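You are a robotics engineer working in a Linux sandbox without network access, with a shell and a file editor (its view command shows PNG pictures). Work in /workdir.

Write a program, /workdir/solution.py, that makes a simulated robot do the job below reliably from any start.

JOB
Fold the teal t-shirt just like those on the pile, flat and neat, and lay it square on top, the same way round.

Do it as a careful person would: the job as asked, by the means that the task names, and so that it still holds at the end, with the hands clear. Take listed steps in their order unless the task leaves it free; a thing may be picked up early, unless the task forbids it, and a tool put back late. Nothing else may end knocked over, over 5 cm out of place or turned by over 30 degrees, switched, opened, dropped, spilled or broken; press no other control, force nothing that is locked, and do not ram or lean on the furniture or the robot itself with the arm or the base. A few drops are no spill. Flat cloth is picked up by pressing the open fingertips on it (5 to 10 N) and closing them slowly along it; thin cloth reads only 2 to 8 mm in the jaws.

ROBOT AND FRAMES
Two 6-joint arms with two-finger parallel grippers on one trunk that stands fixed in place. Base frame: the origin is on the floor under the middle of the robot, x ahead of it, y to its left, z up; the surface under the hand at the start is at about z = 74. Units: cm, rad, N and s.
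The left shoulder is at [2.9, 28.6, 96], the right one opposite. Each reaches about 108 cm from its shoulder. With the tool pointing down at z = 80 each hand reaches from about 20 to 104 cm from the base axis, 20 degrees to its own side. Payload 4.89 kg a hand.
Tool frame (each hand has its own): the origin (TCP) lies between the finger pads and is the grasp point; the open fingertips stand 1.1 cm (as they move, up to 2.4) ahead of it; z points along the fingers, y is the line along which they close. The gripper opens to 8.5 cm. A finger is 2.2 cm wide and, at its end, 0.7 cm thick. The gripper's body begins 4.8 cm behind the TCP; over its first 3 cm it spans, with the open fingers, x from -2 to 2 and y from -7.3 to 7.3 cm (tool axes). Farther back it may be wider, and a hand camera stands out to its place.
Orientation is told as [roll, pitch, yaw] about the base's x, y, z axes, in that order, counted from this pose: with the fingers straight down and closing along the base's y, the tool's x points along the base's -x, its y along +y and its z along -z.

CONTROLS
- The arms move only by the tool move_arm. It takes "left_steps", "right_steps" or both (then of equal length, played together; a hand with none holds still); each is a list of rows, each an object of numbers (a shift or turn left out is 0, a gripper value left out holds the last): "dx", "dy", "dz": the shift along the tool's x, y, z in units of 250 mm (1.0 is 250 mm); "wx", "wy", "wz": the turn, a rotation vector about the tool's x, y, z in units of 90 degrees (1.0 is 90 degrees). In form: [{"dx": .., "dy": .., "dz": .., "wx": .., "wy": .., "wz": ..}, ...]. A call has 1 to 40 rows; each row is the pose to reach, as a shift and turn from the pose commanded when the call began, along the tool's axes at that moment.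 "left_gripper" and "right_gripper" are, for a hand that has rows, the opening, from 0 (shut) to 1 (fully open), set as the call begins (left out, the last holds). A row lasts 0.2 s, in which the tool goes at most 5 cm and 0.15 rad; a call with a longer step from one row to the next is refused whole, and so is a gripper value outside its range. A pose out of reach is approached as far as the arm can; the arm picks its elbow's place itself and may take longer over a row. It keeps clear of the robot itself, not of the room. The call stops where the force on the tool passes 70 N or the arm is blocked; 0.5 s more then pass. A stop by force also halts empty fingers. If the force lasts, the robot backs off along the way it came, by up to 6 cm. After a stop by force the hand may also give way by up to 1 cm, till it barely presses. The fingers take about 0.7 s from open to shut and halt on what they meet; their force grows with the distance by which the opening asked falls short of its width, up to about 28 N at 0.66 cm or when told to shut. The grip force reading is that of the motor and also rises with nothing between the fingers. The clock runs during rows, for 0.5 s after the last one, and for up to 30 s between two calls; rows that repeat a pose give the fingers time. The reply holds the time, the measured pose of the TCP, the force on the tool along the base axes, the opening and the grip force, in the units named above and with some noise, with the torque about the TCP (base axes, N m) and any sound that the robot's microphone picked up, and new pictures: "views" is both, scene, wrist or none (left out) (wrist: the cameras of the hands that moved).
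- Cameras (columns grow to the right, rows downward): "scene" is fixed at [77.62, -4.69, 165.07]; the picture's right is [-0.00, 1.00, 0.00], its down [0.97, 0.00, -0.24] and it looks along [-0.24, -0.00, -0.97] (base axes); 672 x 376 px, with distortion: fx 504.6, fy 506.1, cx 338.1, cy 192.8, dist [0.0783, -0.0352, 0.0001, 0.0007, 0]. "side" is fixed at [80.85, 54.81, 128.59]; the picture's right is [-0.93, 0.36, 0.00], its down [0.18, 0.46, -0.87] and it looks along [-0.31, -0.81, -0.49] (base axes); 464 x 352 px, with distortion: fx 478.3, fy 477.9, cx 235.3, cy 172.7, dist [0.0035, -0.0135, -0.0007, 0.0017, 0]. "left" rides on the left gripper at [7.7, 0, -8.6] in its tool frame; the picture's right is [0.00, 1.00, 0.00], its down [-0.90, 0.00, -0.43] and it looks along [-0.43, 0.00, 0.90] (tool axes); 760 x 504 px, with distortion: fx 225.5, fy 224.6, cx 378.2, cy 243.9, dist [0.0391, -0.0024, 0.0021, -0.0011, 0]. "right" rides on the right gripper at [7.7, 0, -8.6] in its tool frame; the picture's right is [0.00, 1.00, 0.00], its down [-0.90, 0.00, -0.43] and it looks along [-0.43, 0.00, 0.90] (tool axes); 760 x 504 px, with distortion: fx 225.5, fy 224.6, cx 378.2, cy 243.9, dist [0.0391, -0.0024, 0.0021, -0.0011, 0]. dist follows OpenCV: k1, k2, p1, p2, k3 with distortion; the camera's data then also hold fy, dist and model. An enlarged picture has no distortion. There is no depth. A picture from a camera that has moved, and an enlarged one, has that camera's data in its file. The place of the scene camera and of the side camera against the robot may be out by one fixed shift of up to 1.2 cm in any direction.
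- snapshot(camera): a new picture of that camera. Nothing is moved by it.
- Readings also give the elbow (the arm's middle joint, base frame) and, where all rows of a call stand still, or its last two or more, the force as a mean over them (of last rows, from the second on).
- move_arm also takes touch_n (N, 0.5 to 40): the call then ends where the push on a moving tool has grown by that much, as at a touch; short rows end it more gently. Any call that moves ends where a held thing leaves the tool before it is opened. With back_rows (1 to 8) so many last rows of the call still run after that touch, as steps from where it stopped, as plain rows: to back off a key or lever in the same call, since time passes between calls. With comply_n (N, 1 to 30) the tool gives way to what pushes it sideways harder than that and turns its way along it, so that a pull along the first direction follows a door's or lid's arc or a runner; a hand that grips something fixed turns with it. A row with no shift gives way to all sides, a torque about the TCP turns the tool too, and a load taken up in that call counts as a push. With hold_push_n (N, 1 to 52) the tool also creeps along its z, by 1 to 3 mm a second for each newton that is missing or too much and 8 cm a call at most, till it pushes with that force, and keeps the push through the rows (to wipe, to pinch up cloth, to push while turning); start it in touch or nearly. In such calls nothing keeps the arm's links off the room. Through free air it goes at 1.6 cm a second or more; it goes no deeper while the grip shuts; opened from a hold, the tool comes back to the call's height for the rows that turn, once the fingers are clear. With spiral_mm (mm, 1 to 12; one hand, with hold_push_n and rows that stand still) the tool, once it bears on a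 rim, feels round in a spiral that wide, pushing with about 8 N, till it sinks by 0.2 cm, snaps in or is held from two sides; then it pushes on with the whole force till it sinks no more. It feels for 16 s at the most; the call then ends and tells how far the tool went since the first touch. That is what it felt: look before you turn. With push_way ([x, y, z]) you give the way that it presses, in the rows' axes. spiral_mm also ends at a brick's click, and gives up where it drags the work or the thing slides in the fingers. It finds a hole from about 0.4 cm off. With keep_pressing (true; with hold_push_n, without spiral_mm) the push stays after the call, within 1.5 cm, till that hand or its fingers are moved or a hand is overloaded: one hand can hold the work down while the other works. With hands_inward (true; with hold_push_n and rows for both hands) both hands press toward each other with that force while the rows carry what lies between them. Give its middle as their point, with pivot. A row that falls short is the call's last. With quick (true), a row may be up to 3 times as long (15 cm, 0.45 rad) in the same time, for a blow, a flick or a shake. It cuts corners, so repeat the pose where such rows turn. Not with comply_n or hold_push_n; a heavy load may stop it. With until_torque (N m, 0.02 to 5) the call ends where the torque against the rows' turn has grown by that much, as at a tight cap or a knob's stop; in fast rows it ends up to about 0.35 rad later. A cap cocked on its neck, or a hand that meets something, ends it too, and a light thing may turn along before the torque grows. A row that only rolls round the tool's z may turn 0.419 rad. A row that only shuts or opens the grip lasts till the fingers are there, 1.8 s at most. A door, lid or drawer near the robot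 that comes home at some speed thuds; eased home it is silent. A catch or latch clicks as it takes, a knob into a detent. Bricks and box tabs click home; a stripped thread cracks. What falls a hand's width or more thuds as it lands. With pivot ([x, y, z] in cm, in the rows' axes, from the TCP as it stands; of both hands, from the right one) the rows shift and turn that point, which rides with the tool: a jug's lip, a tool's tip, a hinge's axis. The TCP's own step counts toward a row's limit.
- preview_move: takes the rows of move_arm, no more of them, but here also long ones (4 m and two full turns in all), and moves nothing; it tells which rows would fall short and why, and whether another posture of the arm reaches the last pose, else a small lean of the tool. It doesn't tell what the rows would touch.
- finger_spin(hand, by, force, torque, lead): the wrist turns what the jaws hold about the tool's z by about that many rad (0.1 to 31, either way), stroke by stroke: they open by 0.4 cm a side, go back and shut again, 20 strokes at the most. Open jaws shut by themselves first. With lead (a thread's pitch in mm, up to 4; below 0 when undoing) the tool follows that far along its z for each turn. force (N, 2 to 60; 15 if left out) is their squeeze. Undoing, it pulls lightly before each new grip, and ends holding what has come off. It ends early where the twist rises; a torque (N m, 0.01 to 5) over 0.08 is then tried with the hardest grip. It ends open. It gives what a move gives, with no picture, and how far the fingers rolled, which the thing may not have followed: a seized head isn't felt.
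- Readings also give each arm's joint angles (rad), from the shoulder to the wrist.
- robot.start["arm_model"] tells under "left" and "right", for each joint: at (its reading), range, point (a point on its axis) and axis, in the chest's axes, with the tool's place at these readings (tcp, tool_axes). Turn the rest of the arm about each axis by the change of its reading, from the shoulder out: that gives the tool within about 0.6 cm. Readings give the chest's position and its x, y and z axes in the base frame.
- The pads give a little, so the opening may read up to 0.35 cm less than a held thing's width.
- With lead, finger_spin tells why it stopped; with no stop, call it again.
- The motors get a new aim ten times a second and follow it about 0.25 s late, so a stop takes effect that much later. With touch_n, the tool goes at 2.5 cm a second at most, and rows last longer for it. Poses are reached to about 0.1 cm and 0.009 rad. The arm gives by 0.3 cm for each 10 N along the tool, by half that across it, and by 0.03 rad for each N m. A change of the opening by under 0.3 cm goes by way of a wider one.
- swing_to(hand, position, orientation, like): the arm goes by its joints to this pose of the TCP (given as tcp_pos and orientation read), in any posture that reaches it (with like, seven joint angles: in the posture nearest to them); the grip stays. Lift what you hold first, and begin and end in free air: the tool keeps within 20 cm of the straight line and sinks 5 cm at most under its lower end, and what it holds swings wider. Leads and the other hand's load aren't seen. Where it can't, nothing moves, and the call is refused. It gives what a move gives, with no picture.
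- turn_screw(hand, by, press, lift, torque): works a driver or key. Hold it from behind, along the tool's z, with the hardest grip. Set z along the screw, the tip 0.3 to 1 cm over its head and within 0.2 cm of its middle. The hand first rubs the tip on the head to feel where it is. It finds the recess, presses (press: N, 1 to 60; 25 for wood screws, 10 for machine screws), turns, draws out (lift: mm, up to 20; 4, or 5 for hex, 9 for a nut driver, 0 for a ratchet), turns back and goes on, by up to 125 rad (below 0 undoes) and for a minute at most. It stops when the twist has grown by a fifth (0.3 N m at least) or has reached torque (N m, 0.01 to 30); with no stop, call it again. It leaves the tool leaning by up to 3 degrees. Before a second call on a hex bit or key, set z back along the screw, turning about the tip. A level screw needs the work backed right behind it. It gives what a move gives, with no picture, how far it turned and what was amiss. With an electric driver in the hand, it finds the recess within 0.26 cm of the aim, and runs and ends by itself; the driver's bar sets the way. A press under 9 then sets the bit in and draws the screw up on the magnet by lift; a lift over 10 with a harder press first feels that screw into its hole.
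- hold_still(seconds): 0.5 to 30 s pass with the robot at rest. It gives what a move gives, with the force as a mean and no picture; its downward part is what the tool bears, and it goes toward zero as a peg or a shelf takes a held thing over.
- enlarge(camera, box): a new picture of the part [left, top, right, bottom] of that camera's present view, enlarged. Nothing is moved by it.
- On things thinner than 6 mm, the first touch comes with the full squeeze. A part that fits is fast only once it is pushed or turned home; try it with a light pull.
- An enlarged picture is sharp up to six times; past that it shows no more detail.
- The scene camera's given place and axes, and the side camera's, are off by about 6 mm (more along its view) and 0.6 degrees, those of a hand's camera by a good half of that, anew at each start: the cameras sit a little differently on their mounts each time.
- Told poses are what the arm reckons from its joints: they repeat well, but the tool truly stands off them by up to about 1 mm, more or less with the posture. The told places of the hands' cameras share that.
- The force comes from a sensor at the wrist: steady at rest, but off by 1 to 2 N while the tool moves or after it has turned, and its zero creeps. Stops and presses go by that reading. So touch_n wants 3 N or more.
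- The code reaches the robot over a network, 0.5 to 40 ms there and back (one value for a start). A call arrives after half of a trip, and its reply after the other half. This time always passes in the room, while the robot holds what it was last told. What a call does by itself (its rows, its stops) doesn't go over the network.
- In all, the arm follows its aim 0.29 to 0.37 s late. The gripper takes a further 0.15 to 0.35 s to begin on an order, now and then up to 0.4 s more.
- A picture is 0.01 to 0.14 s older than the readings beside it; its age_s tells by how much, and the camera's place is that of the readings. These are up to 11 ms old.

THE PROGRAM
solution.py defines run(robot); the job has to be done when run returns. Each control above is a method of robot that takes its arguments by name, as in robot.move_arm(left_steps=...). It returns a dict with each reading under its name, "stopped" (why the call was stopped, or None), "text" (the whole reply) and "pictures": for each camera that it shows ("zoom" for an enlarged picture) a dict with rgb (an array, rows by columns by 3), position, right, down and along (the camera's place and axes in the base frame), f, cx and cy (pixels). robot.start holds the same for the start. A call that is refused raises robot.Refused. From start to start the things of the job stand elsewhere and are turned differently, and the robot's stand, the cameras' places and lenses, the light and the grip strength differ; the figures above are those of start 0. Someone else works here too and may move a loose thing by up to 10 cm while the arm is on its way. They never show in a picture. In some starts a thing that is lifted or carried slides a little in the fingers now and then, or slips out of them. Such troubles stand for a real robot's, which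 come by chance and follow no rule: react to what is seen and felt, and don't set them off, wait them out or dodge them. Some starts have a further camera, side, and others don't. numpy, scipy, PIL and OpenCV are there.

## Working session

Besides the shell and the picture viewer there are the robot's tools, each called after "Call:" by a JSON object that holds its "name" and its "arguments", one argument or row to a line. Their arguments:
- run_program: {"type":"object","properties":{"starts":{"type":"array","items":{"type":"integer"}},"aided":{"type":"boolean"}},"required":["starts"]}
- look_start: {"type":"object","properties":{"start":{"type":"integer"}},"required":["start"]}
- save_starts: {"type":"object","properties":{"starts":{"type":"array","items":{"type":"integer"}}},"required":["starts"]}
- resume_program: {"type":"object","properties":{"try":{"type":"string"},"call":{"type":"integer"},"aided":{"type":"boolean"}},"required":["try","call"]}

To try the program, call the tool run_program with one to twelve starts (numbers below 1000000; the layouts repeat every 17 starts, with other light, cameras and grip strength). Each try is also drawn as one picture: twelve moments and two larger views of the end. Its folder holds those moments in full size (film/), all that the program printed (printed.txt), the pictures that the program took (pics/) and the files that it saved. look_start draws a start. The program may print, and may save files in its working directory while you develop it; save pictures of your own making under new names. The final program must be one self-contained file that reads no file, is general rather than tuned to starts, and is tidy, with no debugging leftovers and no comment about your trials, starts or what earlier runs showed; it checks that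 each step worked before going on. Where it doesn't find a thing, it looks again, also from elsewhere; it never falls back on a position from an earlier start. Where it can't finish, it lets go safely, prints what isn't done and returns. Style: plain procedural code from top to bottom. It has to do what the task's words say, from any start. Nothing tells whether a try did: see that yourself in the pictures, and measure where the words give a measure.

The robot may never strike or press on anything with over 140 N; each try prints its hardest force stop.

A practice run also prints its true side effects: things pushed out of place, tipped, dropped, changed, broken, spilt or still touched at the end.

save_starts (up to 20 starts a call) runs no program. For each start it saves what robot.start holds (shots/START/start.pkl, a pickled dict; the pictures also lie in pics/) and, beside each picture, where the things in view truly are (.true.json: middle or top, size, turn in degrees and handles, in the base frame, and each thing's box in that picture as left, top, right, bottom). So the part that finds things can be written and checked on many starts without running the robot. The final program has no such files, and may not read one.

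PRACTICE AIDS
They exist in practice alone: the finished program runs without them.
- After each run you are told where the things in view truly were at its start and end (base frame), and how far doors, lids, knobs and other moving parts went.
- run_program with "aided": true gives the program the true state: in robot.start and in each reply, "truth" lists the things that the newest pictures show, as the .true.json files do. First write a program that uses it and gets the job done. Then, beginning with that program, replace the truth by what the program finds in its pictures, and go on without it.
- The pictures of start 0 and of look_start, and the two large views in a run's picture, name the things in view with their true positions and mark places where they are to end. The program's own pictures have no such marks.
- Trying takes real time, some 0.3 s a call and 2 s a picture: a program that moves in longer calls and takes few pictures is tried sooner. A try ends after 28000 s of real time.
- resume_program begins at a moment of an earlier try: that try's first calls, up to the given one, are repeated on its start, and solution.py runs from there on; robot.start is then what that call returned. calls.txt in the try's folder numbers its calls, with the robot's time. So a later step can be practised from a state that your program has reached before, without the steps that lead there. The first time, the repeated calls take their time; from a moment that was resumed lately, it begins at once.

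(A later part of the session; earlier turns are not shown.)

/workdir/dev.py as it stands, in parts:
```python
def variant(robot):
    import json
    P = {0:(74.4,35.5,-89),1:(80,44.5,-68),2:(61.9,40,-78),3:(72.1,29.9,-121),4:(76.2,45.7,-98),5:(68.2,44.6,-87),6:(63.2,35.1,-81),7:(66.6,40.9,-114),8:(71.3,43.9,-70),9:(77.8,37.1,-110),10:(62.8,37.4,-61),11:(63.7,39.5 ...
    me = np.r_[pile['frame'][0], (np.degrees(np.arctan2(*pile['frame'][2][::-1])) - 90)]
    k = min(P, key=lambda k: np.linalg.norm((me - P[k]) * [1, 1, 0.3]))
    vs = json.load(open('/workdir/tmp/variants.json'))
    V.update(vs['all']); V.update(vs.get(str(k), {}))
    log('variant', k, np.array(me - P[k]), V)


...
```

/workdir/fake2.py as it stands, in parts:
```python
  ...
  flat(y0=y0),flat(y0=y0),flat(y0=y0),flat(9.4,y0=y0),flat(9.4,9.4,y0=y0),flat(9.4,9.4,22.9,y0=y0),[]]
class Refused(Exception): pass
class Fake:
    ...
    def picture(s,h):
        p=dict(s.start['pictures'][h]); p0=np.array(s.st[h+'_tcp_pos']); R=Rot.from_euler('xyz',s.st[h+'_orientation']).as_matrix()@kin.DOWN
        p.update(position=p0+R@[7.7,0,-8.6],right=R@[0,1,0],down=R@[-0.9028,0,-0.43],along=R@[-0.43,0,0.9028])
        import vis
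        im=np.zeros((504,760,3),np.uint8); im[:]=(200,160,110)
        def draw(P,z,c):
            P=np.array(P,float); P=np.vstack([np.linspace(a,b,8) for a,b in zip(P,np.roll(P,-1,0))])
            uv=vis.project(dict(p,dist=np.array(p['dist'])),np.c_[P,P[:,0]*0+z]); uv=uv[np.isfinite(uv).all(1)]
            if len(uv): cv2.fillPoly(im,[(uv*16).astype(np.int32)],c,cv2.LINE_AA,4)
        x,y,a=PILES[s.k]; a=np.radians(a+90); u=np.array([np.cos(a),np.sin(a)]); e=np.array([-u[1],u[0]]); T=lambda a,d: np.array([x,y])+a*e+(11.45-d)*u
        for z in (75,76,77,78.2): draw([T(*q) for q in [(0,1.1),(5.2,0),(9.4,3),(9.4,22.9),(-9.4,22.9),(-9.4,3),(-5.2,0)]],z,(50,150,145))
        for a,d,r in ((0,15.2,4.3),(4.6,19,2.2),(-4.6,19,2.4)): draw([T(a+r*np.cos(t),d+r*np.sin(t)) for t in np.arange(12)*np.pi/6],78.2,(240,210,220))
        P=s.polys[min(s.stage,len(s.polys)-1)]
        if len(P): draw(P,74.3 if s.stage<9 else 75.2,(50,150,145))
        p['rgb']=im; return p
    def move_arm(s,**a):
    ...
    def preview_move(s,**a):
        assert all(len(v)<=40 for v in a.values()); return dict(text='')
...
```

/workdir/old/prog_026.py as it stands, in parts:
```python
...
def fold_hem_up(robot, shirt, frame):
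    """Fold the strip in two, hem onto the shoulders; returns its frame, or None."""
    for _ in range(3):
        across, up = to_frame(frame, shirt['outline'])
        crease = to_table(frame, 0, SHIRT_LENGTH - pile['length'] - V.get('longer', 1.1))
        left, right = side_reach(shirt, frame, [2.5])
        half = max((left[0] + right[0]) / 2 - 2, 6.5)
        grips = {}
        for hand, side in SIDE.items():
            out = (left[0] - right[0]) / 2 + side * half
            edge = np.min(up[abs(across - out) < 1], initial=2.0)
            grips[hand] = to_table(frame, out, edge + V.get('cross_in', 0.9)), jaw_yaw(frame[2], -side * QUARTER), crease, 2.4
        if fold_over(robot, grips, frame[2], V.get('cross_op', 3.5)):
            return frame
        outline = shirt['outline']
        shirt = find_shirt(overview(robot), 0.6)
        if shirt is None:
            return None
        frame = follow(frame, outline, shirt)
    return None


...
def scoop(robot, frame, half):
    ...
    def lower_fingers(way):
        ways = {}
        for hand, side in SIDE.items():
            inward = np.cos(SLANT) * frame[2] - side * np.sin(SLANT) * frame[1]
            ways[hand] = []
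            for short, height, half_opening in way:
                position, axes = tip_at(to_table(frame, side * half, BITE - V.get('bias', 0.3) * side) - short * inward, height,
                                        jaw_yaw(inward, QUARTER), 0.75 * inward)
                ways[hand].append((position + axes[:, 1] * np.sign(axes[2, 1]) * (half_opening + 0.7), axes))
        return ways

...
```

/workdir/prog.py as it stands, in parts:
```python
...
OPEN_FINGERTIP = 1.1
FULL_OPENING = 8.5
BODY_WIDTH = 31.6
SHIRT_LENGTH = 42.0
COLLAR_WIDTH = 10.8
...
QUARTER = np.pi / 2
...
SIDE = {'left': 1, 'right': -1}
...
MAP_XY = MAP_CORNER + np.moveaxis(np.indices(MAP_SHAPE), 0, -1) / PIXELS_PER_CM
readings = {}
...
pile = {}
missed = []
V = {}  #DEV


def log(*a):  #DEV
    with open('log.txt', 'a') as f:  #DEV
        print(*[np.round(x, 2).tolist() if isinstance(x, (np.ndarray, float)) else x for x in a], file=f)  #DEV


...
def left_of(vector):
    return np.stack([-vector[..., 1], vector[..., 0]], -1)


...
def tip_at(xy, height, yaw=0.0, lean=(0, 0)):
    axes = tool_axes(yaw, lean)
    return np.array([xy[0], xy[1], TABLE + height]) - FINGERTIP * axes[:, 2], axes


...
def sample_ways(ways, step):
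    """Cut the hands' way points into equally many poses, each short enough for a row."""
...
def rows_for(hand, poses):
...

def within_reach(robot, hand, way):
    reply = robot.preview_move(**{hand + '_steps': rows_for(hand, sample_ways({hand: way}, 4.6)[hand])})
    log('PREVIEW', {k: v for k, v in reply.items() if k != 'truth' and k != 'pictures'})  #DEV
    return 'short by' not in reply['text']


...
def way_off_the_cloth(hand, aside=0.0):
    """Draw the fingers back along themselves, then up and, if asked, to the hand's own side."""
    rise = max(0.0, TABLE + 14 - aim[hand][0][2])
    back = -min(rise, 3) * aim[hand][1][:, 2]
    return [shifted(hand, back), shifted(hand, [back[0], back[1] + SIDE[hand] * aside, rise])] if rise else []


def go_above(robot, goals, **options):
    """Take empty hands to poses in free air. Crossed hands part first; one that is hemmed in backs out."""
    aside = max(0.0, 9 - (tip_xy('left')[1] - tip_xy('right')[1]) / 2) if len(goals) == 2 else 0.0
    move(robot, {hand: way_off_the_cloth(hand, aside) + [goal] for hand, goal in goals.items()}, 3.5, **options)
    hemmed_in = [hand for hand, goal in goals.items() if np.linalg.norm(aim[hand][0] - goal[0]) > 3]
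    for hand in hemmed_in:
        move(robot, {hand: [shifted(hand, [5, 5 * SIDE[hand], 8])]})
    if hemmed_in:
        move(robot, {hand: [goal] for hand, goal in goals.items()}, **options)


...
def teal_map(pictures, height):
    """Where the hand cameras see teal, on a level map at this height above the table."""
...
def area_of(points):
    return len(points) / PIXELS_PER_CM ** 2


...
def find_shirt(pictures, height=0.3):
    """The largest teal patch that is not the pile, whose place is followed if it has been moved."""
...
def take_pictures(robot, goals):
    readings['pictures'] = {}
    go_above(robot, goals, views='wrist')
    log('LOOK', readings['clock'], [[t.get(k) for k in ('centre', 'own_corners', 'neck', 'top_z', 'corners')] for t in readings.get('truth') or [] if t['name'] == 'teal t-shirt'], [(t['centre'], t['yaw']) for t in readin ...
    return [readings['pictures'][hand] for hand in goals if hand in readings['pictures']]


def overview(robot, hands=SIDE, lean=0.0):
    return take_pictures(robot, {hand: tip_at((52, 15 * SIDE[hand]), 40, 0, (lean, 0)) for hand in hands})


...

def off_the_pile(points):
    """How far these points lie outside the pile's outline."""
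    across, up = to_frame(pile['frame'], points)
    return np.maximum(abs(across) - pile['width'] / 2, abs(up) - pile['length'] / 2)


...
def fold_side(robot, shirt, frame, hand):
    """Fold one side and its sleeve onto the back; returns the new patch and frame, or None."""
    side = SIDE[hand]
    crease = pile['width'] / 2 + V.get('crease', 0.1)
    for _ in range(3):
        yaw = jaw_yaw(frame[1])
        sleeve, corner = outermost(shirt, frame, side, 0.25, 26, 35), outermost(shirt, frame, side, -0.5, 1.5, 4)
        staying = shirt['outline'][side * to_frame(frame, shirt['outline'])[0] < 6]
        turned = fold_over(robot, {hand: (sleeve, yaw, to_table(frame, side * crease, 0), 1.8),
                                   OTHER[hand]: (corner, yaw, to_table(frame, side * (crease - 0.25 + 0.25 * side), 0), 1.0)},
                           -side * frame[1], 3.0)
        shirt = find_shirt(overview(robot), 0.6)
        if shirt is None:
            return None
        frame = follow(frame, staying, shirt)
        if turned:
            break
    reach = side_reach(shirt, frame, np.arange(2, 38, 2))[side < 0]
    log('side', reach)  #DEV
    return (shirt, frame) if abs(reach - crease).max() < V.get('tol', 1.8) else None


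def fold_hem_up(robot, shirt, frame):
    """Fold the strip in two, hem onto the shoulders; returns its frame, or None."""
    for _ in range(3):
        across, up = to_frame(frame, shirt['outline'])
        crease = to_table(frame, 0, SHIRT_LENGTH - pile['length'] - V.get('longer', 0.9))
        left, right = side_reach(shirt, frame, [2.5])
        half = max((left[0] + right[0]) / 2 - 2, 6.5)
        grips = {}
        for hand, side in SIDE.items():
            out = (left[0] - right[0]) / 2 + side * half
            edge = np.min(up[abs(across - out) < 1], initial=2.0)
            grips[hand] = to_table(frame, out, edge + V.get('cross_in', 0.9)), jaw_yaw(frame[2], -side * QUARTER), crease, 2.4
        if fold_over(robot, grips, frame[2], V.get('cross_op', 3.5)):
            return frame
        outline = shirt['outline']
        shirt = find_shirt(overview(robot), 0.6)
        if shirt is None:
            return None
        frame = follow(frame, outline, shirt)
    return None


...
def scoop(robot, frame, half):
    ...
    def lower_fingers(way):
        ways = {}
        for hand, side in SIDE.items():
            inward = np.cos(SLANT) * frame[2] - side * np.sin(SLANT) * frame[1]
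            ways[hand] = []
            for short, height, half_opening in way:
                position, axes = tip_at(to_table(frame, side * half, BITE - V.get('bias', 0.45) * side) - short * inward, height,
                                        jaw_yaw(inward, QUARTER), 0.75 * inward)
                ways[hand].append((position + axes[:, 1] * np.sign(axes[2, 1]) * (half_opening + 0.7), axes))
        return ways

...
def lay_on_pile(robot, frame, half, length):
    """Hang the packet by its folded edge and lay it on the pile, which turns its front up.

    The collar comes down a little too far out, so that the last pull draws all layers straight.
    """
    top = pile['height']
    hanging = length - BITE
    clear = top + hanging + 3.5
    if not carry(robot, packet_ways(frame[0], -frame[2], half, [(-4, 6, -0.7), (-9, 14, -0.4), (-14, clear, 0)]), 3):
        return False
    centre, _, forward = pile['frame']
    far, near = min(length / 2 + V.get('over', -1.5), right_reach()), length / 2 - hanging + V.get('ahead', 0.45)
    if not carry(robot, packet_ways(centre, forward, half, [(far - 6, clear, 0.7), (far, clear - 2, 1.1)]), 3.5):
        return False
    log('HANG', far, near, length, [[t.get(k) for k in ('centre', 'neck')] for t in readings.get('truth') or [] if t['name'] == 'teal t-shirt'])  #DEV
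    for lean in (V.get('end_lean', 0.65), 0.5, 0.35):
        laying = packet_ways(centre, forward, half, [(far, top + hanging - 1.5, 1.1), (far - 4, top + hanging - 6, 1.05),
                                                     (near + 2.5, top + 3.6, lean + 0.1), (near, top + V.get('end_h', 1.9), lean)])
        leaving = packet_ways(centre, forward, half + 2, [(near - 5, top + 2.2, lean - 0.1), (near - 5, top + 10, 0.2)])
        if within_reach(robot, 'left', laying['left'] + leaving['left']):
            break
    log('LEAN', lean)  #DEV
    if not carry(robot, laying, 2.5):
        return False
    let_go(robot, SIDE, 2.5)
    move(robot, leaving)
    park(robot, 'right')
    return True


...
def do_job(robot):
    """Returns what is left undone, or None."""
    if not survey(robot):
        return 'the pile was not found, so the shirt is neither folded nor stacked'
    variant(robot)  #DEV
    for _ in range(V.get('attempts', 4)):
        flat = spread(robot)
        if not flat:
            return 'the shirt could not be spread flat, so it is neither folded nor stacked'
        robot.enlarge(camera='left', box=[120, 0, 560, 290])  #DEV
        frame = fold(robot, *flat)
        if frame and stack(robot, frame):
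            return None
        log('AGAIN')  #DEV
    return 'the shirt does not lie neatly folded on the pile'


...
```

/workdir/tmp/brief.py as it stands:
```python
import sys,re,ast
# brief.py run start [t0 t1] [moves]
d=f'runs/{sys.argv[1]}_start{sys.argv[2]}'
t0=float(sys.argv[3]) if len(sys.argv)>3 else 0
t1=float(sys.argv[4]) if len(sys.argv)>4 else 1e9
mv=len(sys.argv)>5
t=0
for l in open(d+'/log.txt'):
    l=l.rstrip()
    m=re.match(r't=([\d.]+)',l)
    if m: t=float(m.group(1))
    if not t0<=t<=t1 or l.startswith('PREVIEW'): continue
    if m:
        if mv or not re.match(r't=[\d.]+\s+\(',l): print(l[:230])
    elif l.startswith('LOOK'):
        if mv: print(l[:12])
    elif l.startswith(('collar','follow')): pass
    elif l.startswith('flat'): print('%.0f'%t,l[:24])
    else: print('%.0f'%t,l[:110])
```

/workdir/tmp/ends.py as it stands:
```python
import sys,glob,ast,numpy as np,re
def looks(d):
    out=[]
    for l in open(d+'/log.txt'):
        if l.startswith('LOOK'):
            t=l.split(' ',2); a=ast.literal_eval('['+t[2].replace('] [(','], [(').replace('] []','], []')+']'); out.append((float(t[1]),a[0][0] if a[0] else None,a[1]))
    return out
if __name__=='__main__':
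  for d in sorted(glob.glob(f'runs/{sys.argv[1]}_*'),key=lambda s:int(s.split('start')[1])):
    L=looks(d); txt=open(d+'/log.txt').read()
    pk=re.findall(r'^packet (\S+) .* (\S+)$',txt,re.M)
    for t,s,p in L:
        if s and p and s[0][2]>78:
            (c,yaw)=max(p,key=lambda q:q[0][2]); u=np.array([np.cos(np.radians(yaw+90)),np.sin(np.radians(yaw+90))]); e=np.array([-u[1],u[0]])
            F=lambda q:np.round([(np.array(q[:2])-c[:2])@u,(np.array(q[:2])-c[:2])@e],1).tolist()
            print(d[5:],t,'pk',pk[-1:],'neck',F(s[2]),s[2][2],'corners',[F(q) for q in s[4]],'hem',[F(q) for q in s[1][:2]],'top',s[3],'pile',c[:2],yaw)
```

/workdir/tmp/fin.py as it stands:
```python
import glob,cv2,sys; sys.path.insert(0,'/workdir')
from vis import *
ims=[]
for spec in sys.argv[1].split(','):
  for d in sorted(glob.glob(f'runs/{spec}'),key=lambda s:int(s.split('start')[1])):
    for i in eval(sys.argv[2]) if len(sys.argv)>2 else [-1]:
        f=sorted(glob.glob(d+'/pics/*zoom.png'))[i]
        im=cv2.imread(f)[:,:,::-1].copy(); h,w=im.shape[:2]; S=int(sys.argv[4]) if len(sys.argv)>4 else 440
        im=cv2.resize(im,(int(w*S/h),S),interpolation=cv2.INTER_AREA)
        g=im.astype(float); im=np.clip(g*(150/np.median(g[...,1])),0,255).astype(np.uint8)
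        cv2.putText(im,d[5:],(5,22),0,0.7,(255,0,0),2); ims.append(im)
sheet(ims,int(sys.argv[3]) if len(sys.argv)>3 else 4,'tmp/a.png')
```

```bash
cd /workdir && cp prog.py old/prog_028.py && python3 - <<'EOF'
s=open('prog.py').read()
def rep(a,b):
    global s
    assert s.count(a)==1,(s.count(a),a)
    s=s.replace(a,b)
rep('''def within_reach(robot, hand, way):
    reply = robot.preview_move(**{hand + '_steps': rows_for(hand, sample_ways({hand: way}, 4.6)[hand])})
''','''def within_reach(robot, ways):
    poses = sample_ways(ways, 4.6)
    reply = robot.preview_move(**{hand + '_steps': rows_for(hand, poses[hand]) for hand in ways})
''')
rep('''within_reach(robot, 'left', laying['left'] + leaving['left'])''','''within_reach(robot, {hand: laying[hand] + leaving[hand] for hand in SIDE})''')
rep('''way_off_the_cloth(hand, aside) + [goal] for''','''way_off_the_cloth(hand, aside) + [goal, goal] for''')
rep('''    return [readings['pictures'][hand] for hand in goals if hand in readings['pictures']]
''','''    pictures = []
    for hand in goals:
        if hand in readings['pictures']:
            picture = readings['pictures'][hand]
            ahead, aside = camera_error[hand]
            right = np.array(picture['right'])
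            pictures.append(dict(picture, position=picture['position'] - ahead * np.cross(right, [0, 0, 1]) - aside * right))
    return pictures
''')
rep('''missed = []
''','''missed = []
camera_error = {'left': np.zeros(2), 'right': np.zeros(2)}
''')
rep('''FULL_OPENING = 8.5
''','''FULL_OPENING = 8.5
CAMERA_OFFSET = 7.7
''')
rep('''def off_the_pile(points):''','''def calibrate_cameras(robot):
    """Turn each hand half a turn about its camera above something teal, which seems to shift by twice the camera's error."""
    shirt = find_shirt(overview(robot, lean=0.3))
    if shirt is None:
        return
    places = {'left': pile['frame'][0], 'right': shirt['middle'] - [V.get('cal_back', 2), 0]}
    views = [take_pictures(robot, {hand: tip_at(place + [0, CAMERA_OFFSET * way], V.get('cal_h', 34), QUARTER * way)
                                   for hand, place in places.items()}) for way in (-1, 1)]
    if not all(len(pictures) == 2 for pictures in views):
        return
    for hand, first, second in zip(places, *views):
        below = np.linalg.norm(MAP_XY - places[hand], axis=-1) < 16
        before, after = (MAP_XY[below & (teal_map([picture], 3) > 0)] for picture in (first, second))
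        if min(area_of(before), area_of(after)) > 100 and np.linalg.norm(first['position'] - second['position']) < 1:
            error = left_of(before.mean(0) - after.mean(0)) / 2
            log('CAL', hand, error, area_of(before), area_of(after), first['position'] - second['position'])  #DEV
            camera_error[hand] = error * (np.linalg.norm(error) < 1.2)


def off_the_pile(points):''')
rep('''    variant(robot)  #DEV
''','''    variant(robot)  #DEV
    calibrate_cameras(robot)
''')
rep('''    return (shirt, frame) if abs(reach - crease).max() < V.get('tol', 1.8) else None''','''    return (shirt, frame) if max(reach.max() - crease, crease - reach[6:].min()) < V.get('tol', 1.8) else None''')
rep("V.get('bias', 0.45)","V.get('bias', 0.3)")
rep("V.get('ahead', 0.45)","V.get('ahead', 0.65)")
rep("V.get('longer', 0.9)","V.get('longer', 1.1)")
open('prog.py','w').write(s)
import json
json.dump({"all":{"attempts":1,"limit":250}},open('tmp/variants.json','w'))
# fake: a camera mounting error, to check the sign
f=open('fake2.py').read()
if 'CAMERR' not in f:
    f=f.replace("        import vis\n        im=","        told=p['position']; p['position']=told+R@np.array(CAMERR[h])\n        import vis\n        im=").replace("        p['rgb']=im; return p","        p['rgb']=im; p['position']=told; return p").replace("class Refused","CAMERR={'left':[0.5,-0.3,0],'right':[-0.2,0.6,0]}\nclass Refused")
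    open('fake2.py','w').write(f)
EOF
cat prog.py dev.py > solution.py; timeout 500 python3 fake2.py 1,7,12,0 2>&1 | grep -v 'stage \(9\|10\)' | tail -20; grep 'CAL\|^PILE' tmp/log.txt | cut -c1-100
```

```text
Not done: the shirt does not lie neatly folded on the pile.
1 90 calls
Not done: the shirt does not lie neatly folded on the pile.
7 79 calls
Not done: the shirt does not lie neatly folded on the pile.
12 79 calls
Not done: the shirt does not lie neatly folded on the pile.
0 79 calls
PILE [80.79, 44.86] -68.06 19.81 24.05 4.43 [-0.09, -5.4]
CAL left [0.54, 0.3] 347.44 348.19 [0.0, 0.0, 0.0]
CAL right [-0.17, -0.57] 270.94 269.81 [0.0, 0.0, 0.0]
PILE [80.17, 44.48] -68.05 19.78 24.06 4.43 [-0.03, -5.31]
PILE [80.5, 44.61] -68.01 19.84 24.4 4.43 [-0.03, -5.7]
PILE [80.14, 44.47] -67.99 19.81 23.96 4.43 [-0.03, -5.26]
PILE [67.36, 41.31] -113.97 19.81 24.08 4.43 [-0.36, -5.28]
CAL left [0.55, 0.31] 347.88 347.44 [0.0, 0.0, 0.0]
CAL right [-0.17, -0.57] 270.94 269.81 [0.0, 0.0, 0.0]
PILE [66.73, 40.9] -113.97 19.81 23.95 4.43 [-0.23, -5.25]
PILE [71.26, 28.76] -73.1 19.8 24.02 4.43 [-0.09, -5.38]
CAL left [0.55, 0.31] 347.94 348.12 [0.0, -0.0, 0.0]
CAL right [-0.17, -0.57] 270.94 269.81 [0.0, 0.0, 0.0]
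PILE [70.6, 28.36] -73.06 19.77 23.94 4.43 [-0.03, -5.21]
PILE [75.08, 35.86] -89.03 19.88 24.03 4.43 [-0.18, -5.27]
CAL left [0.57, 0.29] 348.75 348.25 [0.0, 0.0, 0.0]
CAL right [-0.17, -0.57] 270.94 269.81 [0.0, 0.0, 0.0]
PILE [74.5, 35.5] -89.11 19.9 24.07 4.43 [-0.12, -5.24]
```

Call:
{"name": "run_program", "arguments": {
  "starts": [119,120,122,123,126,127,129,130,131,133,134,135],
  "aided": true
}}

```text
start 119: the program ran to its end; ended at 228 s after 85 calls; force stops 0; side effects: none; picture: runs/029_start119/film.png
truly, at the start (base frame, cm): teal t-shirt middle [74.3, -4.2, 76.2], its own corners (two of the hem, then the upper outer ends) [[79.4, -3.5, 74.5], [77.6, -4.4, 74.2], [70.5, 1.5, 74.1], [82.7, -12.0, 74.1]], the middle of its top edge [69.5, -8.6, 74.2], 23% lying open; shirt basket middle [75.5, -49.2, 77.0], turned -93.0 degrees; folded teal t-shirt middle [74.4, 35.5, 77.1], turned -89.0 degrees; folded teal t-shirt middle [75.4, 35.8, 75.0], turned -92.0 degrees
truly, at the end (base frame, cm): teal t-shirt middle [72.7, 35.7, 79.3], its own corners (two of the hem, then the upper outer ends) [[80.1, 40.4, 78.6], [79.6, 32.6, 78.7], [74.6, 33.2, 78.6], [77.1, 31.7, 79.7]], the middle of its top edge [84.8, 35.6, 78.3], 29% lying open; folded teal t-shirt middle [74.4, 35.5, 77.1], turned -89.0 degrees; folded teal t-shirt middle [75.4, 35.8, 75.0], turned -92.0 degrees; shirt basket middle [75.5, -49.2, 77.0], turned -93.0 degrees
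Done: the shirt lies folded on the pile.

start 120: the program ran to its end; ended at 264 s after 96 calls; force stops 0; side effects: none; picture: runs/029_start120/film.png
truly, at the start (base frame, cm): teal t-shirt middle [69.3, 5.8, 76.2], its own corners (two of the hem, then the upper outer ends) [[74.4, 6.5, 74.5], [72.6, 5.6, 74.2], [65.5, 11.5, 74.1], [77.7, -2.0, 74.1]], the middle of its top edge [64.5, 1.4, 74.2], 23% lying open
truly, at the end (base frame, cm): teal t-shirt middle [77.3, 43.7, 79.3], its own corners (two of the hem, then the upper outer ends) [[80.1, 52.9, 79.5], [85.0, 43.3, 78.9], [79.6, 47.4, 79.5], [83.7, 42.4, 79.6]], the middle of its top edge [88.6, 49.4, 78.3], 32% lying open; shirt basket middle [72.2, -39.6, 77.0], turned -80.0 degrees; folded teal t-shirt middle [79.0, 44.4, 77.1], turned -64.0 degrees
Done: the shirt lies folded on the pile.

start 122: the program ran to its end; ended at 226 s after 87 calls; force stops 0; side effects: none; picture: runs/029_start122/film.png
truly, at the start (base frame, cm): teal t-shirt middle [69.3, -4.2, 76.2], its own corners (two of the hem, then the upper outer ends) [[74.4, -3.5, 74.5], [72.6, -4.4, 74.2], [65.5, 1.5, 74.1], [77.7, -12.0, 74.1]], the middle of its top edge [64.5, -8.6, 74.2], 23% lying open; shirt basket middle [77.4, -48.1, 77.0], turned -110.0 degrees; folded teal t-shirt middle [72.1, 29.9, 77.1], turned -121.0 degrees; folded teal t-shirt middle [73.0, 30.1, 75.0], turned -124.0 degrees
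truly, at the end (base frame, cm): teal t-shirt middle [70.3, 31.5, 79.3], its own corners (two of the hem, then the upper outer ends) [[80.1, 32.5, 78.6], [74.6, 25.3, 79.0], [72.4, 29.8, 79.0], [72.5, 25.9, 79.5]], the middle of its top edge [80.4, 25.2, 78.3], 29% lying open; folded teal t-shirt middle [72.1, 29.9, 77.1], turned -121.0 degrees; folded teal t-shirt middle [73.0, 30.1, 75.0], turned -124.0 degrees
Done: the shirt lies folded on the pile.

start 123: the program ran to its end; ended at 250 s after 97 calls; force stops 0; side effects: none; picture: runs/029_start123/film.png
truly, at the start (base frame, cm): teal t-shirt middle [74.3, 5.8, 76.2], its own corners (two of the hem, then the upper outer ends) [[79.4, 6.5, 74.5], [77.6, 5.6, 74.2], [70.5, 11.5, 74.1], [82.7, -2.0, 74.1]], the middle of its top edge [69.5, 1.4, 74.2], 23% lying open; folded teal t-shirt middle [76.2, 45.7, 77.1], turned -98.0 degrees; folded teal t-shirt middle [77.2, 45.3, 75.0], turned -100.0 degrees
truly, at the end (base frame, cm): teal t-shirt middle [73.4, 45.7, 79.3], its own corners (two of the hem, then the upper outer ends) [[81.2, 49.7, 78.6], [79.8, 40.7, 79.4], [78.4, 47.9, 79.0], [76.4, 45.2, 79.0]], the middle of its top edge [86.0, 45.4, 78.3], 30% lying open; folded teal t-shirt middle [75.1, 45.6, 77.1], turned -94.0 degrees; folded teal t-shirt middle [76.0, 45.5, 75.0], turned -97.0 degrees
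Done: the shirt lies folded on the pile.

start 126: the program ran to its end; ended at 237 s after 88 calls; force stops 0; side effects: none; picture: runs/029_start126/film.png
truly, at the start (base frame, cm): teal t-shirt middle [74.3, 5.8, 76.2], its own corners (two of the hem, then the upper outer ends) [[79.4, 6.5, 74.5], [77.6, 5.6, 74.2], [70.5, 11.5, 74.1], [82.7, -2.0, 74.1]], the middle of its top edge [69.5, 1.4, 74.2], 23% lying open; folded teal t-shirt middle [66.6, 40.9, 77.1], turned -114.0 degrees; folded teal t-shirt middle [67.5, 41.3, 75.0], turned -117.0 degrees
truly, at the end (base frame, cm): teal t-shirt middle [64.3, 41.5, 79.4], its own corners (two of the hem, then the upper outer ends) [[74.3, 42.5, 78.8], [69.2, 35.0, 78.9], [67.2, 42.0, 79.4], [66.5, 35.7, 80.4]], the middle of its top edge [74.5, 36.0, 78.3], 29% lying open; folded teal t-shirt middle [66.5, 40.8, 77.1], turned -115.0 degrees; folded teal t-shirt middle [67.4, 41.3, 75.0], turned -117.0 degrees; shirt basket middle [74.9, -41.3, 77.0], turned -82.0 degrees
Done: the shirt lies folded on the pile.

start 127: the program ran to its end; ended at 253 s after 94 calls; force stops 0; side effects: none; picture: runs/029_start127/film.png
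truly, at the start (base frame, cm): teal t-shirt middle [69.3, 5.8, 76.2], its own corners (two of the hem, then the upper outer ends) [[74.4, 6.5, 74.5], [72.6, 5.6, 74.2], [65.5, 11.5, 74.1], [77.7, -2.0, 74.1]], the middle of its top edge [64.5, 1.4, 74.2], 23% lying open; folded teal t-shirt middle [71.3, 43.9, 77.1], turned -70.0 degrees; folded teal t-shirt middle [72.1, 44.8, 75.0], turned -72.0 degrees
truly, at the end (base frame, cm): teal t-shirt middle [68.1, 43.0, 79.1], its own corners (two of the hem, then the upper outer ends) [[71.3, 50.9, 78.7], [75.9, 39.8, 78.6], [73.0, 47.4, 78.5], [74.8, 43.7, 78.9]], the middle of its top edge [80.1, 48.6, 78.3], 33% lying open; folded teal t-shirt middle [70.2, 43.5, 77.1], turned -66.0 degrees; folded teal t-shirt middle [70.7, 44.0, 75.0], turned -68.0 degrees; shirt basket middle [72.5, -43.5, 77.0], turned -90.0 degrees
Done: the shirt lies folded on the pile.

start 129: the program ran to its end; ended at 231 s after 87 calls; force stops 0; side effects: none; picture: runs/029_start129/film.png
truly, at the start (base frame, cm): teal t-shirt middle [69.3, 5.8, 76.2], its own corners (two of the hem, then the upper outer ends) [[74.4, 6.5, 74.5], [72.6, 5.6, 74.2], [65.5, 11.5, 74.1], [77.7, -2.0, 74.1]], the middle of its top edge [64.5, 1.4, 74.2], 23% lying open; shirt basket middle [71.9, -41.5, 77.0], turned -106.0 degrees; folded teal t-shirt middle [62.8, 37.4, 77.1], turned -61.0 degrees; folded teal t-shirt middle [63.4, 37.8, 75.0], turned -64.0 degrees
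truly, at the end (base frame, cm): teal t-shirt middle [61.2, 36.1, 79.3], its own corners (two of the hem, then the upper outer ends) [[68.0, 45.4, 79.3], [70.3, 35.4, 79.0], [64.3, 37.0, 78.6], [65.8, 34.2, 79.3]], the middle of its top edge [71.5, 41.9, 78.3], 30% lying open; folded teal t-shirt middle [62.8, 37.3, 77.1], turned -61.0 degrees; folded teal t-shirt middle [63.4, 37.8, 75.0], turned -64.0 degrees; shirt basket middle [71.9, -41.5, 77.0], turned -106.0 degrees
Done: the shirt lies folded on the pile.

start 130: the program ran to its end; ended at 231 s after 86 calls; force stops 0; side effects: none; picture: runs/029_start130/film.png
truly, at the start (base frame, cm): teal t-shirt middle [69.3, 5.8, 76.2], its own corners (two of the hem, then the upper outer ends) [[74.4, 6.5, 74.5], [72.6, 5.6, 74.2], [65.5, 11.5, 74.1], [77.7, -2.0, 74.1]], the middle of its top edge [64.5, 1.4, 74.2], 23% lying open; shirt basket middle [76.3, -37.8, 77.0], turned -100.0 degrees; folded teal t-shirt middle [63.7, 39.5, 77.1], turned -67.0 degrees; folded teal t-shirt middle [64.5, 40.2, 75.0], turned -69.0 degrees
truly, at the end (base frame, cm): teal t-shirt middle [61.6, 38.9, 79.3], its own corners (two of the hem, then the upper outer ends) [[66.6, 47.0, 78.6], [69.9, 36.7, 78.8], [64.7, 40.8, 78.7], [67.9, 38.0, 79.3]], the middle of its top edge [73.3, 44.3, 78.3], 32% lying open; folded teal t-shirt middle [63.7, 39.5, 77.1], turned -67.0 degrees; folded teal t-shirt middle [64.5, 40.2, 75.0], turned -69.0 degrees; shirt basket middle [76.3, -37.8, 77.0], turned -100.0 degrees
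Done: the shirt lies folded on the pile.

start 131: the program ran to its end; ended at 238 s after 86 calls; force stops 0; side effects: none; picture: runs/029_start131/film.png
truly, at the start (base frame, cm): teal t-shirt middle [69.3, 0.8, 76.2], its own corners (two of the hem, then the upper outer ends) [[74.4, 1.5, 74.5], [72.6, 0.6, 74.2], [65.5, 6.5, 74.1], [77.7, -7.0, 74.1]], the middle of its top edge [64.5, -3.6, 74.2], 23% lying open; folded teal t-shirt middle [70.5, 28.4, 77.1], turned -73.0 degrees; folded teal t-shirt middle [71.5, 29.5, 75.0], turned -75.0 degrees
truly, at the end (base frame, cm): teal t-shirt middle [69.0, 28.2, 79.2], its own corners (two of the hem, then the upper outer ends) [[73.9, 36.5, 79.0], [76.9, 25.7, 79.1], [73.1, 26.4, 78.6], [74.6, 26.3, 80.2]], the middle of its top edge [81.3, 32.3, 78.3], 32% lying open; folded teal t-shirt middle [70.5, 28.4, 77.1], turned -73.0 degrees; folded teal t-shirt middle [71.5, 29.5, 75.0], turned -75.0 degrees
Done: the shirt lies folded on the pile.

start 133: the program ran to its end; ended at 233 s after 85 calls; force stops 0; side effects: none; picture: runs/029_start133/film.png
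truly, at the start (base frame, cm): teal t-shirt middle [69.3, 5.8, 76.2], its own corners (two of the hem, then the upper outer ends) [[74.4, 6.5, 74.5], [72.6, 5.6, 74.2], [65.5, 11.5, 74.1], [77.7, -2.0, 74.1]], the middle of its top edge [64.5, 1.4, 74.2], 23% lying open; folded teal t-shirt middle [57.2, 50.2, 77.1], turned -90.0 degrees; folded teal t-shirt middle [58.2, 50.5, 75.0], turned -93.0 degrees
truly, at the end (base frame, cm): teal t-shirt middle [55.7, 50.9, 79.3], its own corners (two of the hem, then the upper outer ends) [[64.3, 56.6, 79.0], [63.8, 46.6, 79.0], [59.5, 53.1, 78.7], [59.5, 47.4, 79.4]], the middle of its top edge [67.5, 50.5, 78.3], 29% lying open; folded teal t-shirt middle [57.2, 50.2, 77.1], turned -90.0 degrees; folded teal t-shirt middle [58.2, 50.5, 75.0], turned -93.0 degrees
Done: the shirt lies folded on the pile.

start 134: the program ran to its end; ended at 253 s after 100 calls; force stops 0; side effects: none; picture: runs/029_start134/film.png
truly, at the start (base frame, cm): teal t-shirt middle [69.3, 5.8, 76.2], its own corners (two of the hem, then the upper outer ends) [[74.4, 6.5, 74.5], [72.6, 5.6, 74.2], [65.5, 11.5, 74.1], [77.7, -2.0, 74.1]], the middle of its top edge [64.5, 1.4, 74.2], 23% lying open; folded teal t-shirt middle [57.3, 48.7, 77.1], turned -100.0 degrees; folded teal t-shirt middle [58.3, 48.5, 75.0], turned -103.0 degrees; shirt basket middle [70.7, -39.8, 77.0], turned -75.0 degrees
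truly, at the end (base frame, cm): teal t-shirt middle [55.6, 49.8, 79.3], its own corners (two of the hem, then the upper outer ends) [[64.4, 54.9, 78.6], [61.7, 44.9, 78.6], [59.2, 51.9, 79.5], [60.3, 45.8, 80.0]], the middle of its top edge [67.9, 47.7, 78.3], 31% lying open; folded teal t-shirt middle [57.3, 48.7, 77.1], turned -100.0 degrees; folded teal t-shirt middle [58.3, 48.5, 75.0], turned -103.0 degrees; shirt basket middle [70.7, -39.8, 77.0], turned -75.0 degrees
Done: the shirt lies folded on the pile.

start 135: the program ran to its end; ended at 266 s after 100 calls; force stops 0; side effects: none; picture: runs/029_start135/film.png
truly, at the start (base frame, cm): teal t-shirt middle [69.3, 5.8, 76.2], its own corners (two of the hem, then the upper outer ends) [[74.4, 6.5, 74.5], [72.6, 5.6, 74.2], [65.5, 11.5, 74.1], [77.7, -2.0, 74.1]], the middle of its top edge [64.5, 1.4, 74.2], 23% lying open; folded teal t-shirt middle [71.9, 44.5, 77.1], turned -67.0 degrees; folded teal t-shirt middle [72.6, 45.2, 75.0], turned -69.0 degrees
truly, at the end (base frame, cm): teal t-shirt middle [69.6, 43.1, 79.3], its own corners (two of the hem, then the upper outer ends) [[72.7, 52.5, 79.1], [77.7, 41.2, 79.1], [70.9, 45.5, 78.7], [75.1, 41.8, 80.1]], the middle of its top edge [80.9, 49.1, 78.3], 31% lying open; folded teal t-shirt middle [70.9, 43.9, 77.1], turned -64.0 degrees; folded teal t-shirt middle [71.5, 44.3, 75.0], turned -67.0 degrees; shirt basket middle [72.7, -38.3, 77.0], turned -72.0 degrees
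Done: the shirt lies folded on the pile.
```

```bash
cd /workdir; python3 tmp/reg.py 029 | sed 's/np.float64//g'; grep -h CAL runs/029_*/log.txt | cut -c1-70 | paste - - ; for s in 119 120 122 123 126 127 129 130 131 133 134 135; do echo -n "$s: "; python3 tmp/brief.py 029 $s | grep -v 'PINCH\|the force on the tool changed\|side\|hem \|PILE\|end \[\|variant\|HANG\|CAL' | sed -e 's/ \[.*\] \([0-9.]*\)$/ \1/' -e 's/flat \([0-9.]*\).*/flat \1/' -e 's/out of reach, approached as far as the arm can//' | cut -c1-90 | cut -d' ' -f2- | tr '\n' '|'; echo; done; python3 tmp/ends.py 029 | awk '{a[$1]=$0} END{for(k in a) print a[k]}' | sort | cut -c5-200
```

```text
029 119  -0.14   0.00  -0.14   0.00  -1.00  22.25  22.05  -7.77 -10.93   1.09  10.40  -0.08  10.29  -8.87  18.65 -89.00
029 120  -0.15  -0.18  -0.21  -0.10   0.80  22.98  22.95  -8.22 -11.24   0.19  10.72   0.48  10.27  -9.57  19.06 -66.00
029 122  -0.10   0.28  -0.23   0.19   0.87  22.02  22.00  -7.75 -11.13   0.08   9.48   0.33  10.28  -8.64  18.24 -121.00
029 123  -0.34  -0.15  -0.33  -0.18  -0.59  22.76  22.52  -8.01 -11.38  -0.14  10.79   0.54   9.45  -9.37  18.53 -95.00
029 126  -0.59  -0.11  -0.49  -0.34  -0.30  21.66  21.54  -7.52 -11.44  -0.00   9.21  -1.26   8.85 -10.20  17.94 -114.00
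029 127  -0.15   0.03  -0.13   0.09  -0.23  24.25  24.01  -8.75 -12.30   0.71  11.04   0.42  10.02  -9.87  20.32 -67.00
029 129  -0.27  -0.05  -0.26   0.09  -0.23  22.04  21.82  -7.66 -11.39  -0.03   9.79  -0.28   9.06  -9.99  19.32 -61.00
029 130  -0.23  -0.04  -0.23   0.05   0.63  23.34  23.16  -8.33 -11.26   0.22  10.71   0.67   9.61  -8.96  19.63 -67.00
029 131   0.13  -0.07   0.10  -0.10   0.29  22.93  22.77  -8.13 -11.06   0.09  11.47   0.57   9.52  -9.25  19.17 -73.00
029 133   0.05   0.05   0.05   0.05   0.00  21.88  21.70  -7.60 -10.55   0.90  10.20   0.30   9.50  -9.20  18.66 -90.00
029 134   0.01   0.17  -0.02   0.17   0.55  22.95  22.80  -8.15 -11.15   0.73  10.61   0.86  10.76  -8.32  19.48 -100.00
029 135  -0.31  -0.25  -0.39  -0.10  -0.30  22.60  22.38  -7.94 -11.52   0.02  11.22   0.40   9.26  -9.22  19.39 -65.00
{'ex': ((-0.17), (0.19)), 'ey': ((-0.03), (0.14)), 'e_al': ((-0.19), (0.17)), 'e_ac': ((-0.02), (0.15)), 'eyaw': ((0.04), (0.56)), 'pk': ((22.64), (0.7)), 'len': ((22.48), (0.68)), 'nearcmd': ((-7.99), (0.34)), 'near': ((-11.28), (0.4)), 'near_ac': ((0.32), (0.4)), 'neck': ((10.47), (0.66)), 'neck_ac': ((0.24), (0.54)), 'left': ((9.74), (0.55)), 'right': ((-9.29), (0.53)), 'pw': ((19.03), (0.63)), 'yaw': ((-84.0), (19.62))}
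['e_al'] [ 1.49 -3.01] sd 0.33 -> 0.22
['e_al', 'len'] [ 1.44  0.05 -4.18] sd 0.33 -> 0.21
['e_al', 'len'] [ 0.98  0.62 -3.18] sd 0.66 -> 0.44
['e_ac'] [1.19 0.34] sd 0.4 -> 0.36
['e_ac'] [1.92 0.27] sd 0.54 -> 0.46
['e_ac', 'yaw', 'eyaw'] [1.44 0.01 0.29 0.96] sd 0.54 -> 0.41
CAL left [0.02, 0.36] 272.38 272.44 [-0.05, 0.04, -0.08]	CAL right [-0.0, -0.03] 262.12 261.81 [0.04, -0.09, -0.03]
CAL left [0.05, -0.15] 271.12 270.38 [0.04, -0.02, -0.02]	CAL right [0.23, -0.11] 263.06 262.12 [0.1, 0.04, 0.06]
CAL left [0.26, 0.06] 265.81 266.19 [0.02, -0.03, 0.0]	CAL right [0.02, 0.27] 259.38 258.81 [-0.04, -0.03, -0.03]
CAL left [-0.4, -0.32] 285.0 285.38 [0.05, -0.03, 0.0]	CAL right [-0.48, 0.01] 280.0 279.75 [0.0, -0.01, -0.01]
CAL left [-0.03, -0.5] 265.62 267.12 [-0.04, 0.03, -0.02]	CAL right [0.39, -0.17] 256.62 254.75 [0.07, 0.06, 0.06]
CAL left [0.31, -0.08] 282.56 283.0 [0.04, 0.06, 0.0]	CAL right [0.04, -0.15] 256.12 255.81 [0.19, 0.06, 0.08]
CAL left [-0.24, -0.03] 272.12 272.62 [-0.08, -0.07, 0.03]	CAL right [-0.04, -0.44] 258.94 257.69 [0.05, 0.0, 0.1]
CAL left [0.8, -0.29] 265.31 264.88 [0.0, -0.03, -0.04]	CAL right [-0.46, 0.29] 259.44 260.06 [0.24, 0.14, 0.06]
CAL left [0.19, 0.12] 271.94 271.94 [0.09, -0.06, 0.04]	CAL right [-0.06, -0.5] 271.25 269.88 [0.21, 0.16, 0.15]
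CAL left [0.34, -0.41] 270.81 270.5 [-0.06, -0.02, -0.07]	CAL right [0.04, -0.15] 256.88 254.38 [0.0, -0.01, 0.0]
119: tail 41.72|flat 31.77|flat 42.19|flat 41.78|flat 42.11|packet 22.25 18.65|LEAN 0.65|END [1.0, 0.98] 0.22 2.15 1.09 0.0|END [1.0, 0.99] 0.23 1.89 1.06 0.0|
120: tail 41.4|flat 30.76|flat 41.25|flat 40.4|flat 42.36|packet 22.98 19.06|LEAN 0.65|END [3.04, 1.96] 0.25 2.51 1.05 0.07|END [3.06, 1.9] 0.22 2.2 1.04 0.08| right hand : row 15 (row 15: joint 3 at its end (1 is at the shoulder); short by | right hand : row 1 (row 1: joint 3 at its end (1 is at the shoulder); short by 2.| right hand : row 1 (row 1: joint 3 at its end (1 is at the shoulder); short by 3.|
122: tail 41.22|flat 30.25|flat 41.35|flat 41.27|flat 42.25|packet 22.02 18.24|LEAN 0.65|END [1.33, 0.23] 0.3 1.66 1.07 0.02|END [1.38, 0.64] 0.12 1.75 1.05 0.01|
123:  right hand : row 15 (row 15: joint 3 at its end (1 is at the shoulder); short by 0|stopped in row 3 (left hand): the arm was blocked; the commanded pose  ('l', [79.65| right hand : row 1 (row 1: joint 3 at its end (1 is at the shoulder); short by 3.2|stopped in row 3 (left hand): the arm was blocked; the commanded pose  right hand :|tail 41.68|flat 29.15|flat 42.45|flat 41.41|flat 42.5|packet 22.76 18.53|LEAN 0.65|END [0.97, 1.88] 0.8 2.62 1.08 0.05|END [0.97, 2.09] 0.75 2.52 1.05 0.07|
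126:  right hand : row 15 (row 15: joint 3 at its end (1 is at the shoulder); short by 0| right hand : row 1 (row 1: joint 3 at its end (1 is at the shoulder); short by 3.0| right hand : row 2 (row 2: joint 3 at its end (1 is at the shoulder); short by 0.8|tail 40.97|flat 30.08|flat 42.2|flat 40.91|flat 42.01|packet 21.66 17.94|LEAN 0.65|END [1.54, 0.87] -0.32 1.54 1.07 -0.04|END [1.54, 1.07] -0.31 1.44 1.07 -0.04|
127: tail 41.18|flat 31.3|flat 42.02|flat 40.69|flat 42.57|packet 24.25 20.32|LEAN 0.65|END [2.55, 2.44] -0.07 3.05 1.09 -0.01|END [2.55, 2.31] -0.13 2.88 1.09 0.02| right hand : row 16 (row 16: joint 3 at its end (1 is at the shoulder); short by |
129: tail 41.23|flat 32.59|flat 41.53|flat 40.95|flat 41.68|packet 22.04 19.32|LEAN 0.35|END [1.86, 0.95] 0.93 1.13 1.1 -0.05|END [1.85, 1.03] 1.0 1.16 1.09 -0.04|
130: tail 41.03|flat 30.6|flat 42.43|flat 41.11|flat 42.58|packet 23.34 19.63|LEAN 0.5|END [2.37, 2.08] 0.68 2.2 1.07 0.03|END [2.38, 2.1] 0.58 2.18 1.06 0.02|
131: tail 41.13|flat 31.83|flat 41.33|flat 41.57|flat 42.0|packet 22.93 19.17|LEAN 0.65|END [1.52, 2.09] 0.32 2.65 1.07 -0.0|END [1.56, 2.03] 0.46 2.63 1.06 0.02|
133: tail 41.26|flat 28.74|flat 41.42|flat 40.11|flat 41.83|packet 21.88 18.66|LEAN 0.65|END [1.81, 0.62] 0.23 1.97 1.09 0.03|END [1.5, 1.0] 0.14 2.0 1.09 0.0|
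134: tail 41.78|flat 30.83|flat 41.15|flat 41.26|flat 42.34|flat 40.74|flat 42.21|packet 22.95 19.48|LEAN 0.65|END [1.76, 1.26] -0.35 2.48 1.06 0.04|END [1.79, 1.36] -0.27 2.3 1.05 0.05|
135: tail 40.77|flat 31.54|flat 41.11|flat 39.11|flat 41.89|packet 22.6 19.39|LEAN 0.65|END [1.57, 1.74] 0.21 2.63 1.07 0.03|END [1.64, 1.79] 0.25 2.5 1.07 0.02| right hand : row 16 (row 16: joint 3 at its end (1 is at the shoulder); short by | right hand : row 1 (row 1: joint 3 at its end (1 is at the shoulder); short by 2.| right hand : row 1 (row 1: joint 3 at its end (1 is at the shoulder); short by 3.|
start119 224.2 pk [('22.25', '18.65')] neck [10.4, -0.1] 78.3 corners [[-10.6, 10.4], [-11.2, -8.2], [9.9, -8.9], [9.3, 9.5]] hem [[5.8, 4.8], [5.1, -3.0]] top 81.3 pile [74.4, 35.5] -89.0
start120 259.6 pk [('22.98', '19.06')] neck [10.8, 0.3] 78.3 corners [[-11.1, 9.5], [-11.6, -8.9], [10.2, -9.6], [8.7, 10.1]] hem [[4.7, 7.2], [4.9, -3.6]] top 81.6 pile [79.0, 44.4] -64.0
start122 222.4 pk [('22.02', '18.24')] neck [9.5, 0.2] 78.3 corners [[-11.2, -8.5], [9.1, -8.7], [8.3, 10.3], [-11.4, 8.7]] hem [[5.5, 6.3], [4.5, -2.7]] top 81.6 pile [72.1, 29.9] -121.0
start123 246.0 pk [('22.76', '18.53')] neck [10.9, 0.6] 78.3 corners [[-11.5, -8.8], [10.1, -9.3], [9.5, 9.5], [-11.3, 8.5]] hem [[5.8, 4.5], [5.0, -4.6]] top 81.6 pile [75.1, 45.6] -94.0
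start126 233.1 pk [('21.66', '17.94')] neck [9.3, -1.0] 78.3 corners [[-12.3, -8.9], [9.0, -9.9], [7.1, 8.7], [-10.8, 8.8]] hem [[6.4, 4.8], [4.9, -4.1]] top 81.4 pile [66.5, 40.8] -115.0
start127 248.4 pk [('24.25', '20.32')] neck [11.1, 0.6] 78.3 corners [[-12.3, 9.7], [-12.6, -8.7], [9.4, -9.8], [10.0, 9.5]] hem [[4.0, 6.3], [3.7, -5.7]] top 81.0 pile [70.2, 43.5] -66.0
start129 227.2 pk [('22.04', '19.32')] neck [9.8, -0.2] 78.3 corners [[-10.9, 9.1], [-11.9, -9.1], [8.6, -9.9], [9.2, 8.6]] hem [[8.5, 4.6], [5.6, -5.3]] top 81.2 pile [62.8, 37.3] -61.0
start130 227.0 pk [('23.34', '19.63')] neck [10.7, 0.7] 78.3 corners [[-11.2, 9.4], [-11.4, -9.0], [10.1, -8.3], [9.6, 9.6]] hem [[5.6, 5.8], [4.6, -5.0]] top 81.3 pile [63.7, 39.5] -67.0
start131 234.2 pk [('22.93', '19.17')] neck [11.5, 0.6] 78.3 corners [[-11.3, 9.4], [-10.8, -9.3], [11.2, -7.5], [10.2, 9.5]] hem [[5.6, 6.8], [5.3, -4.5]] top 81.4 pile [70.5, 28.4] -73.0
start133 229.4 pk [('21.88', '18.66')] neck [10.3, 0.3] 78.3 corners [[-10.8, 9.5], [-10.5, -7.9], [9.6, -9.3], [9.2, 9.1]] hem [[7.1, 6.4], [6.6, -3.6]] top 81.4 pile [57.2, 50.2] -90.0
start134 249.2 pk [('22.95', '19.48')] neck [10.6, 0.9] 78.3 corners [[-11.2, -8.4], [10.3, -8.0], [8.1, 10.8], [-11.5, 9.9]] hem [[5.9, 7.3], [5.0, -3.0]] top 81.5 pile [57.3, 48.7] -100.0
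start135 261.8 pk [('22.6', '19.39')] neck [11.3, 0.3] 78.3 corners [[-11.4, 8.5], [-11.8, -8.7], [9.6, -9.3], [10.1, 9.2]] hem [[5.4, 6.9], [4.9, -5.4]] top 81.4 pile [70.9, 43.9] -64.0
```

```bash
cd /workdir && python3 tmp/fin.py '029_*' '[-2,-1]' 6 250
```

```text
(no output)
```

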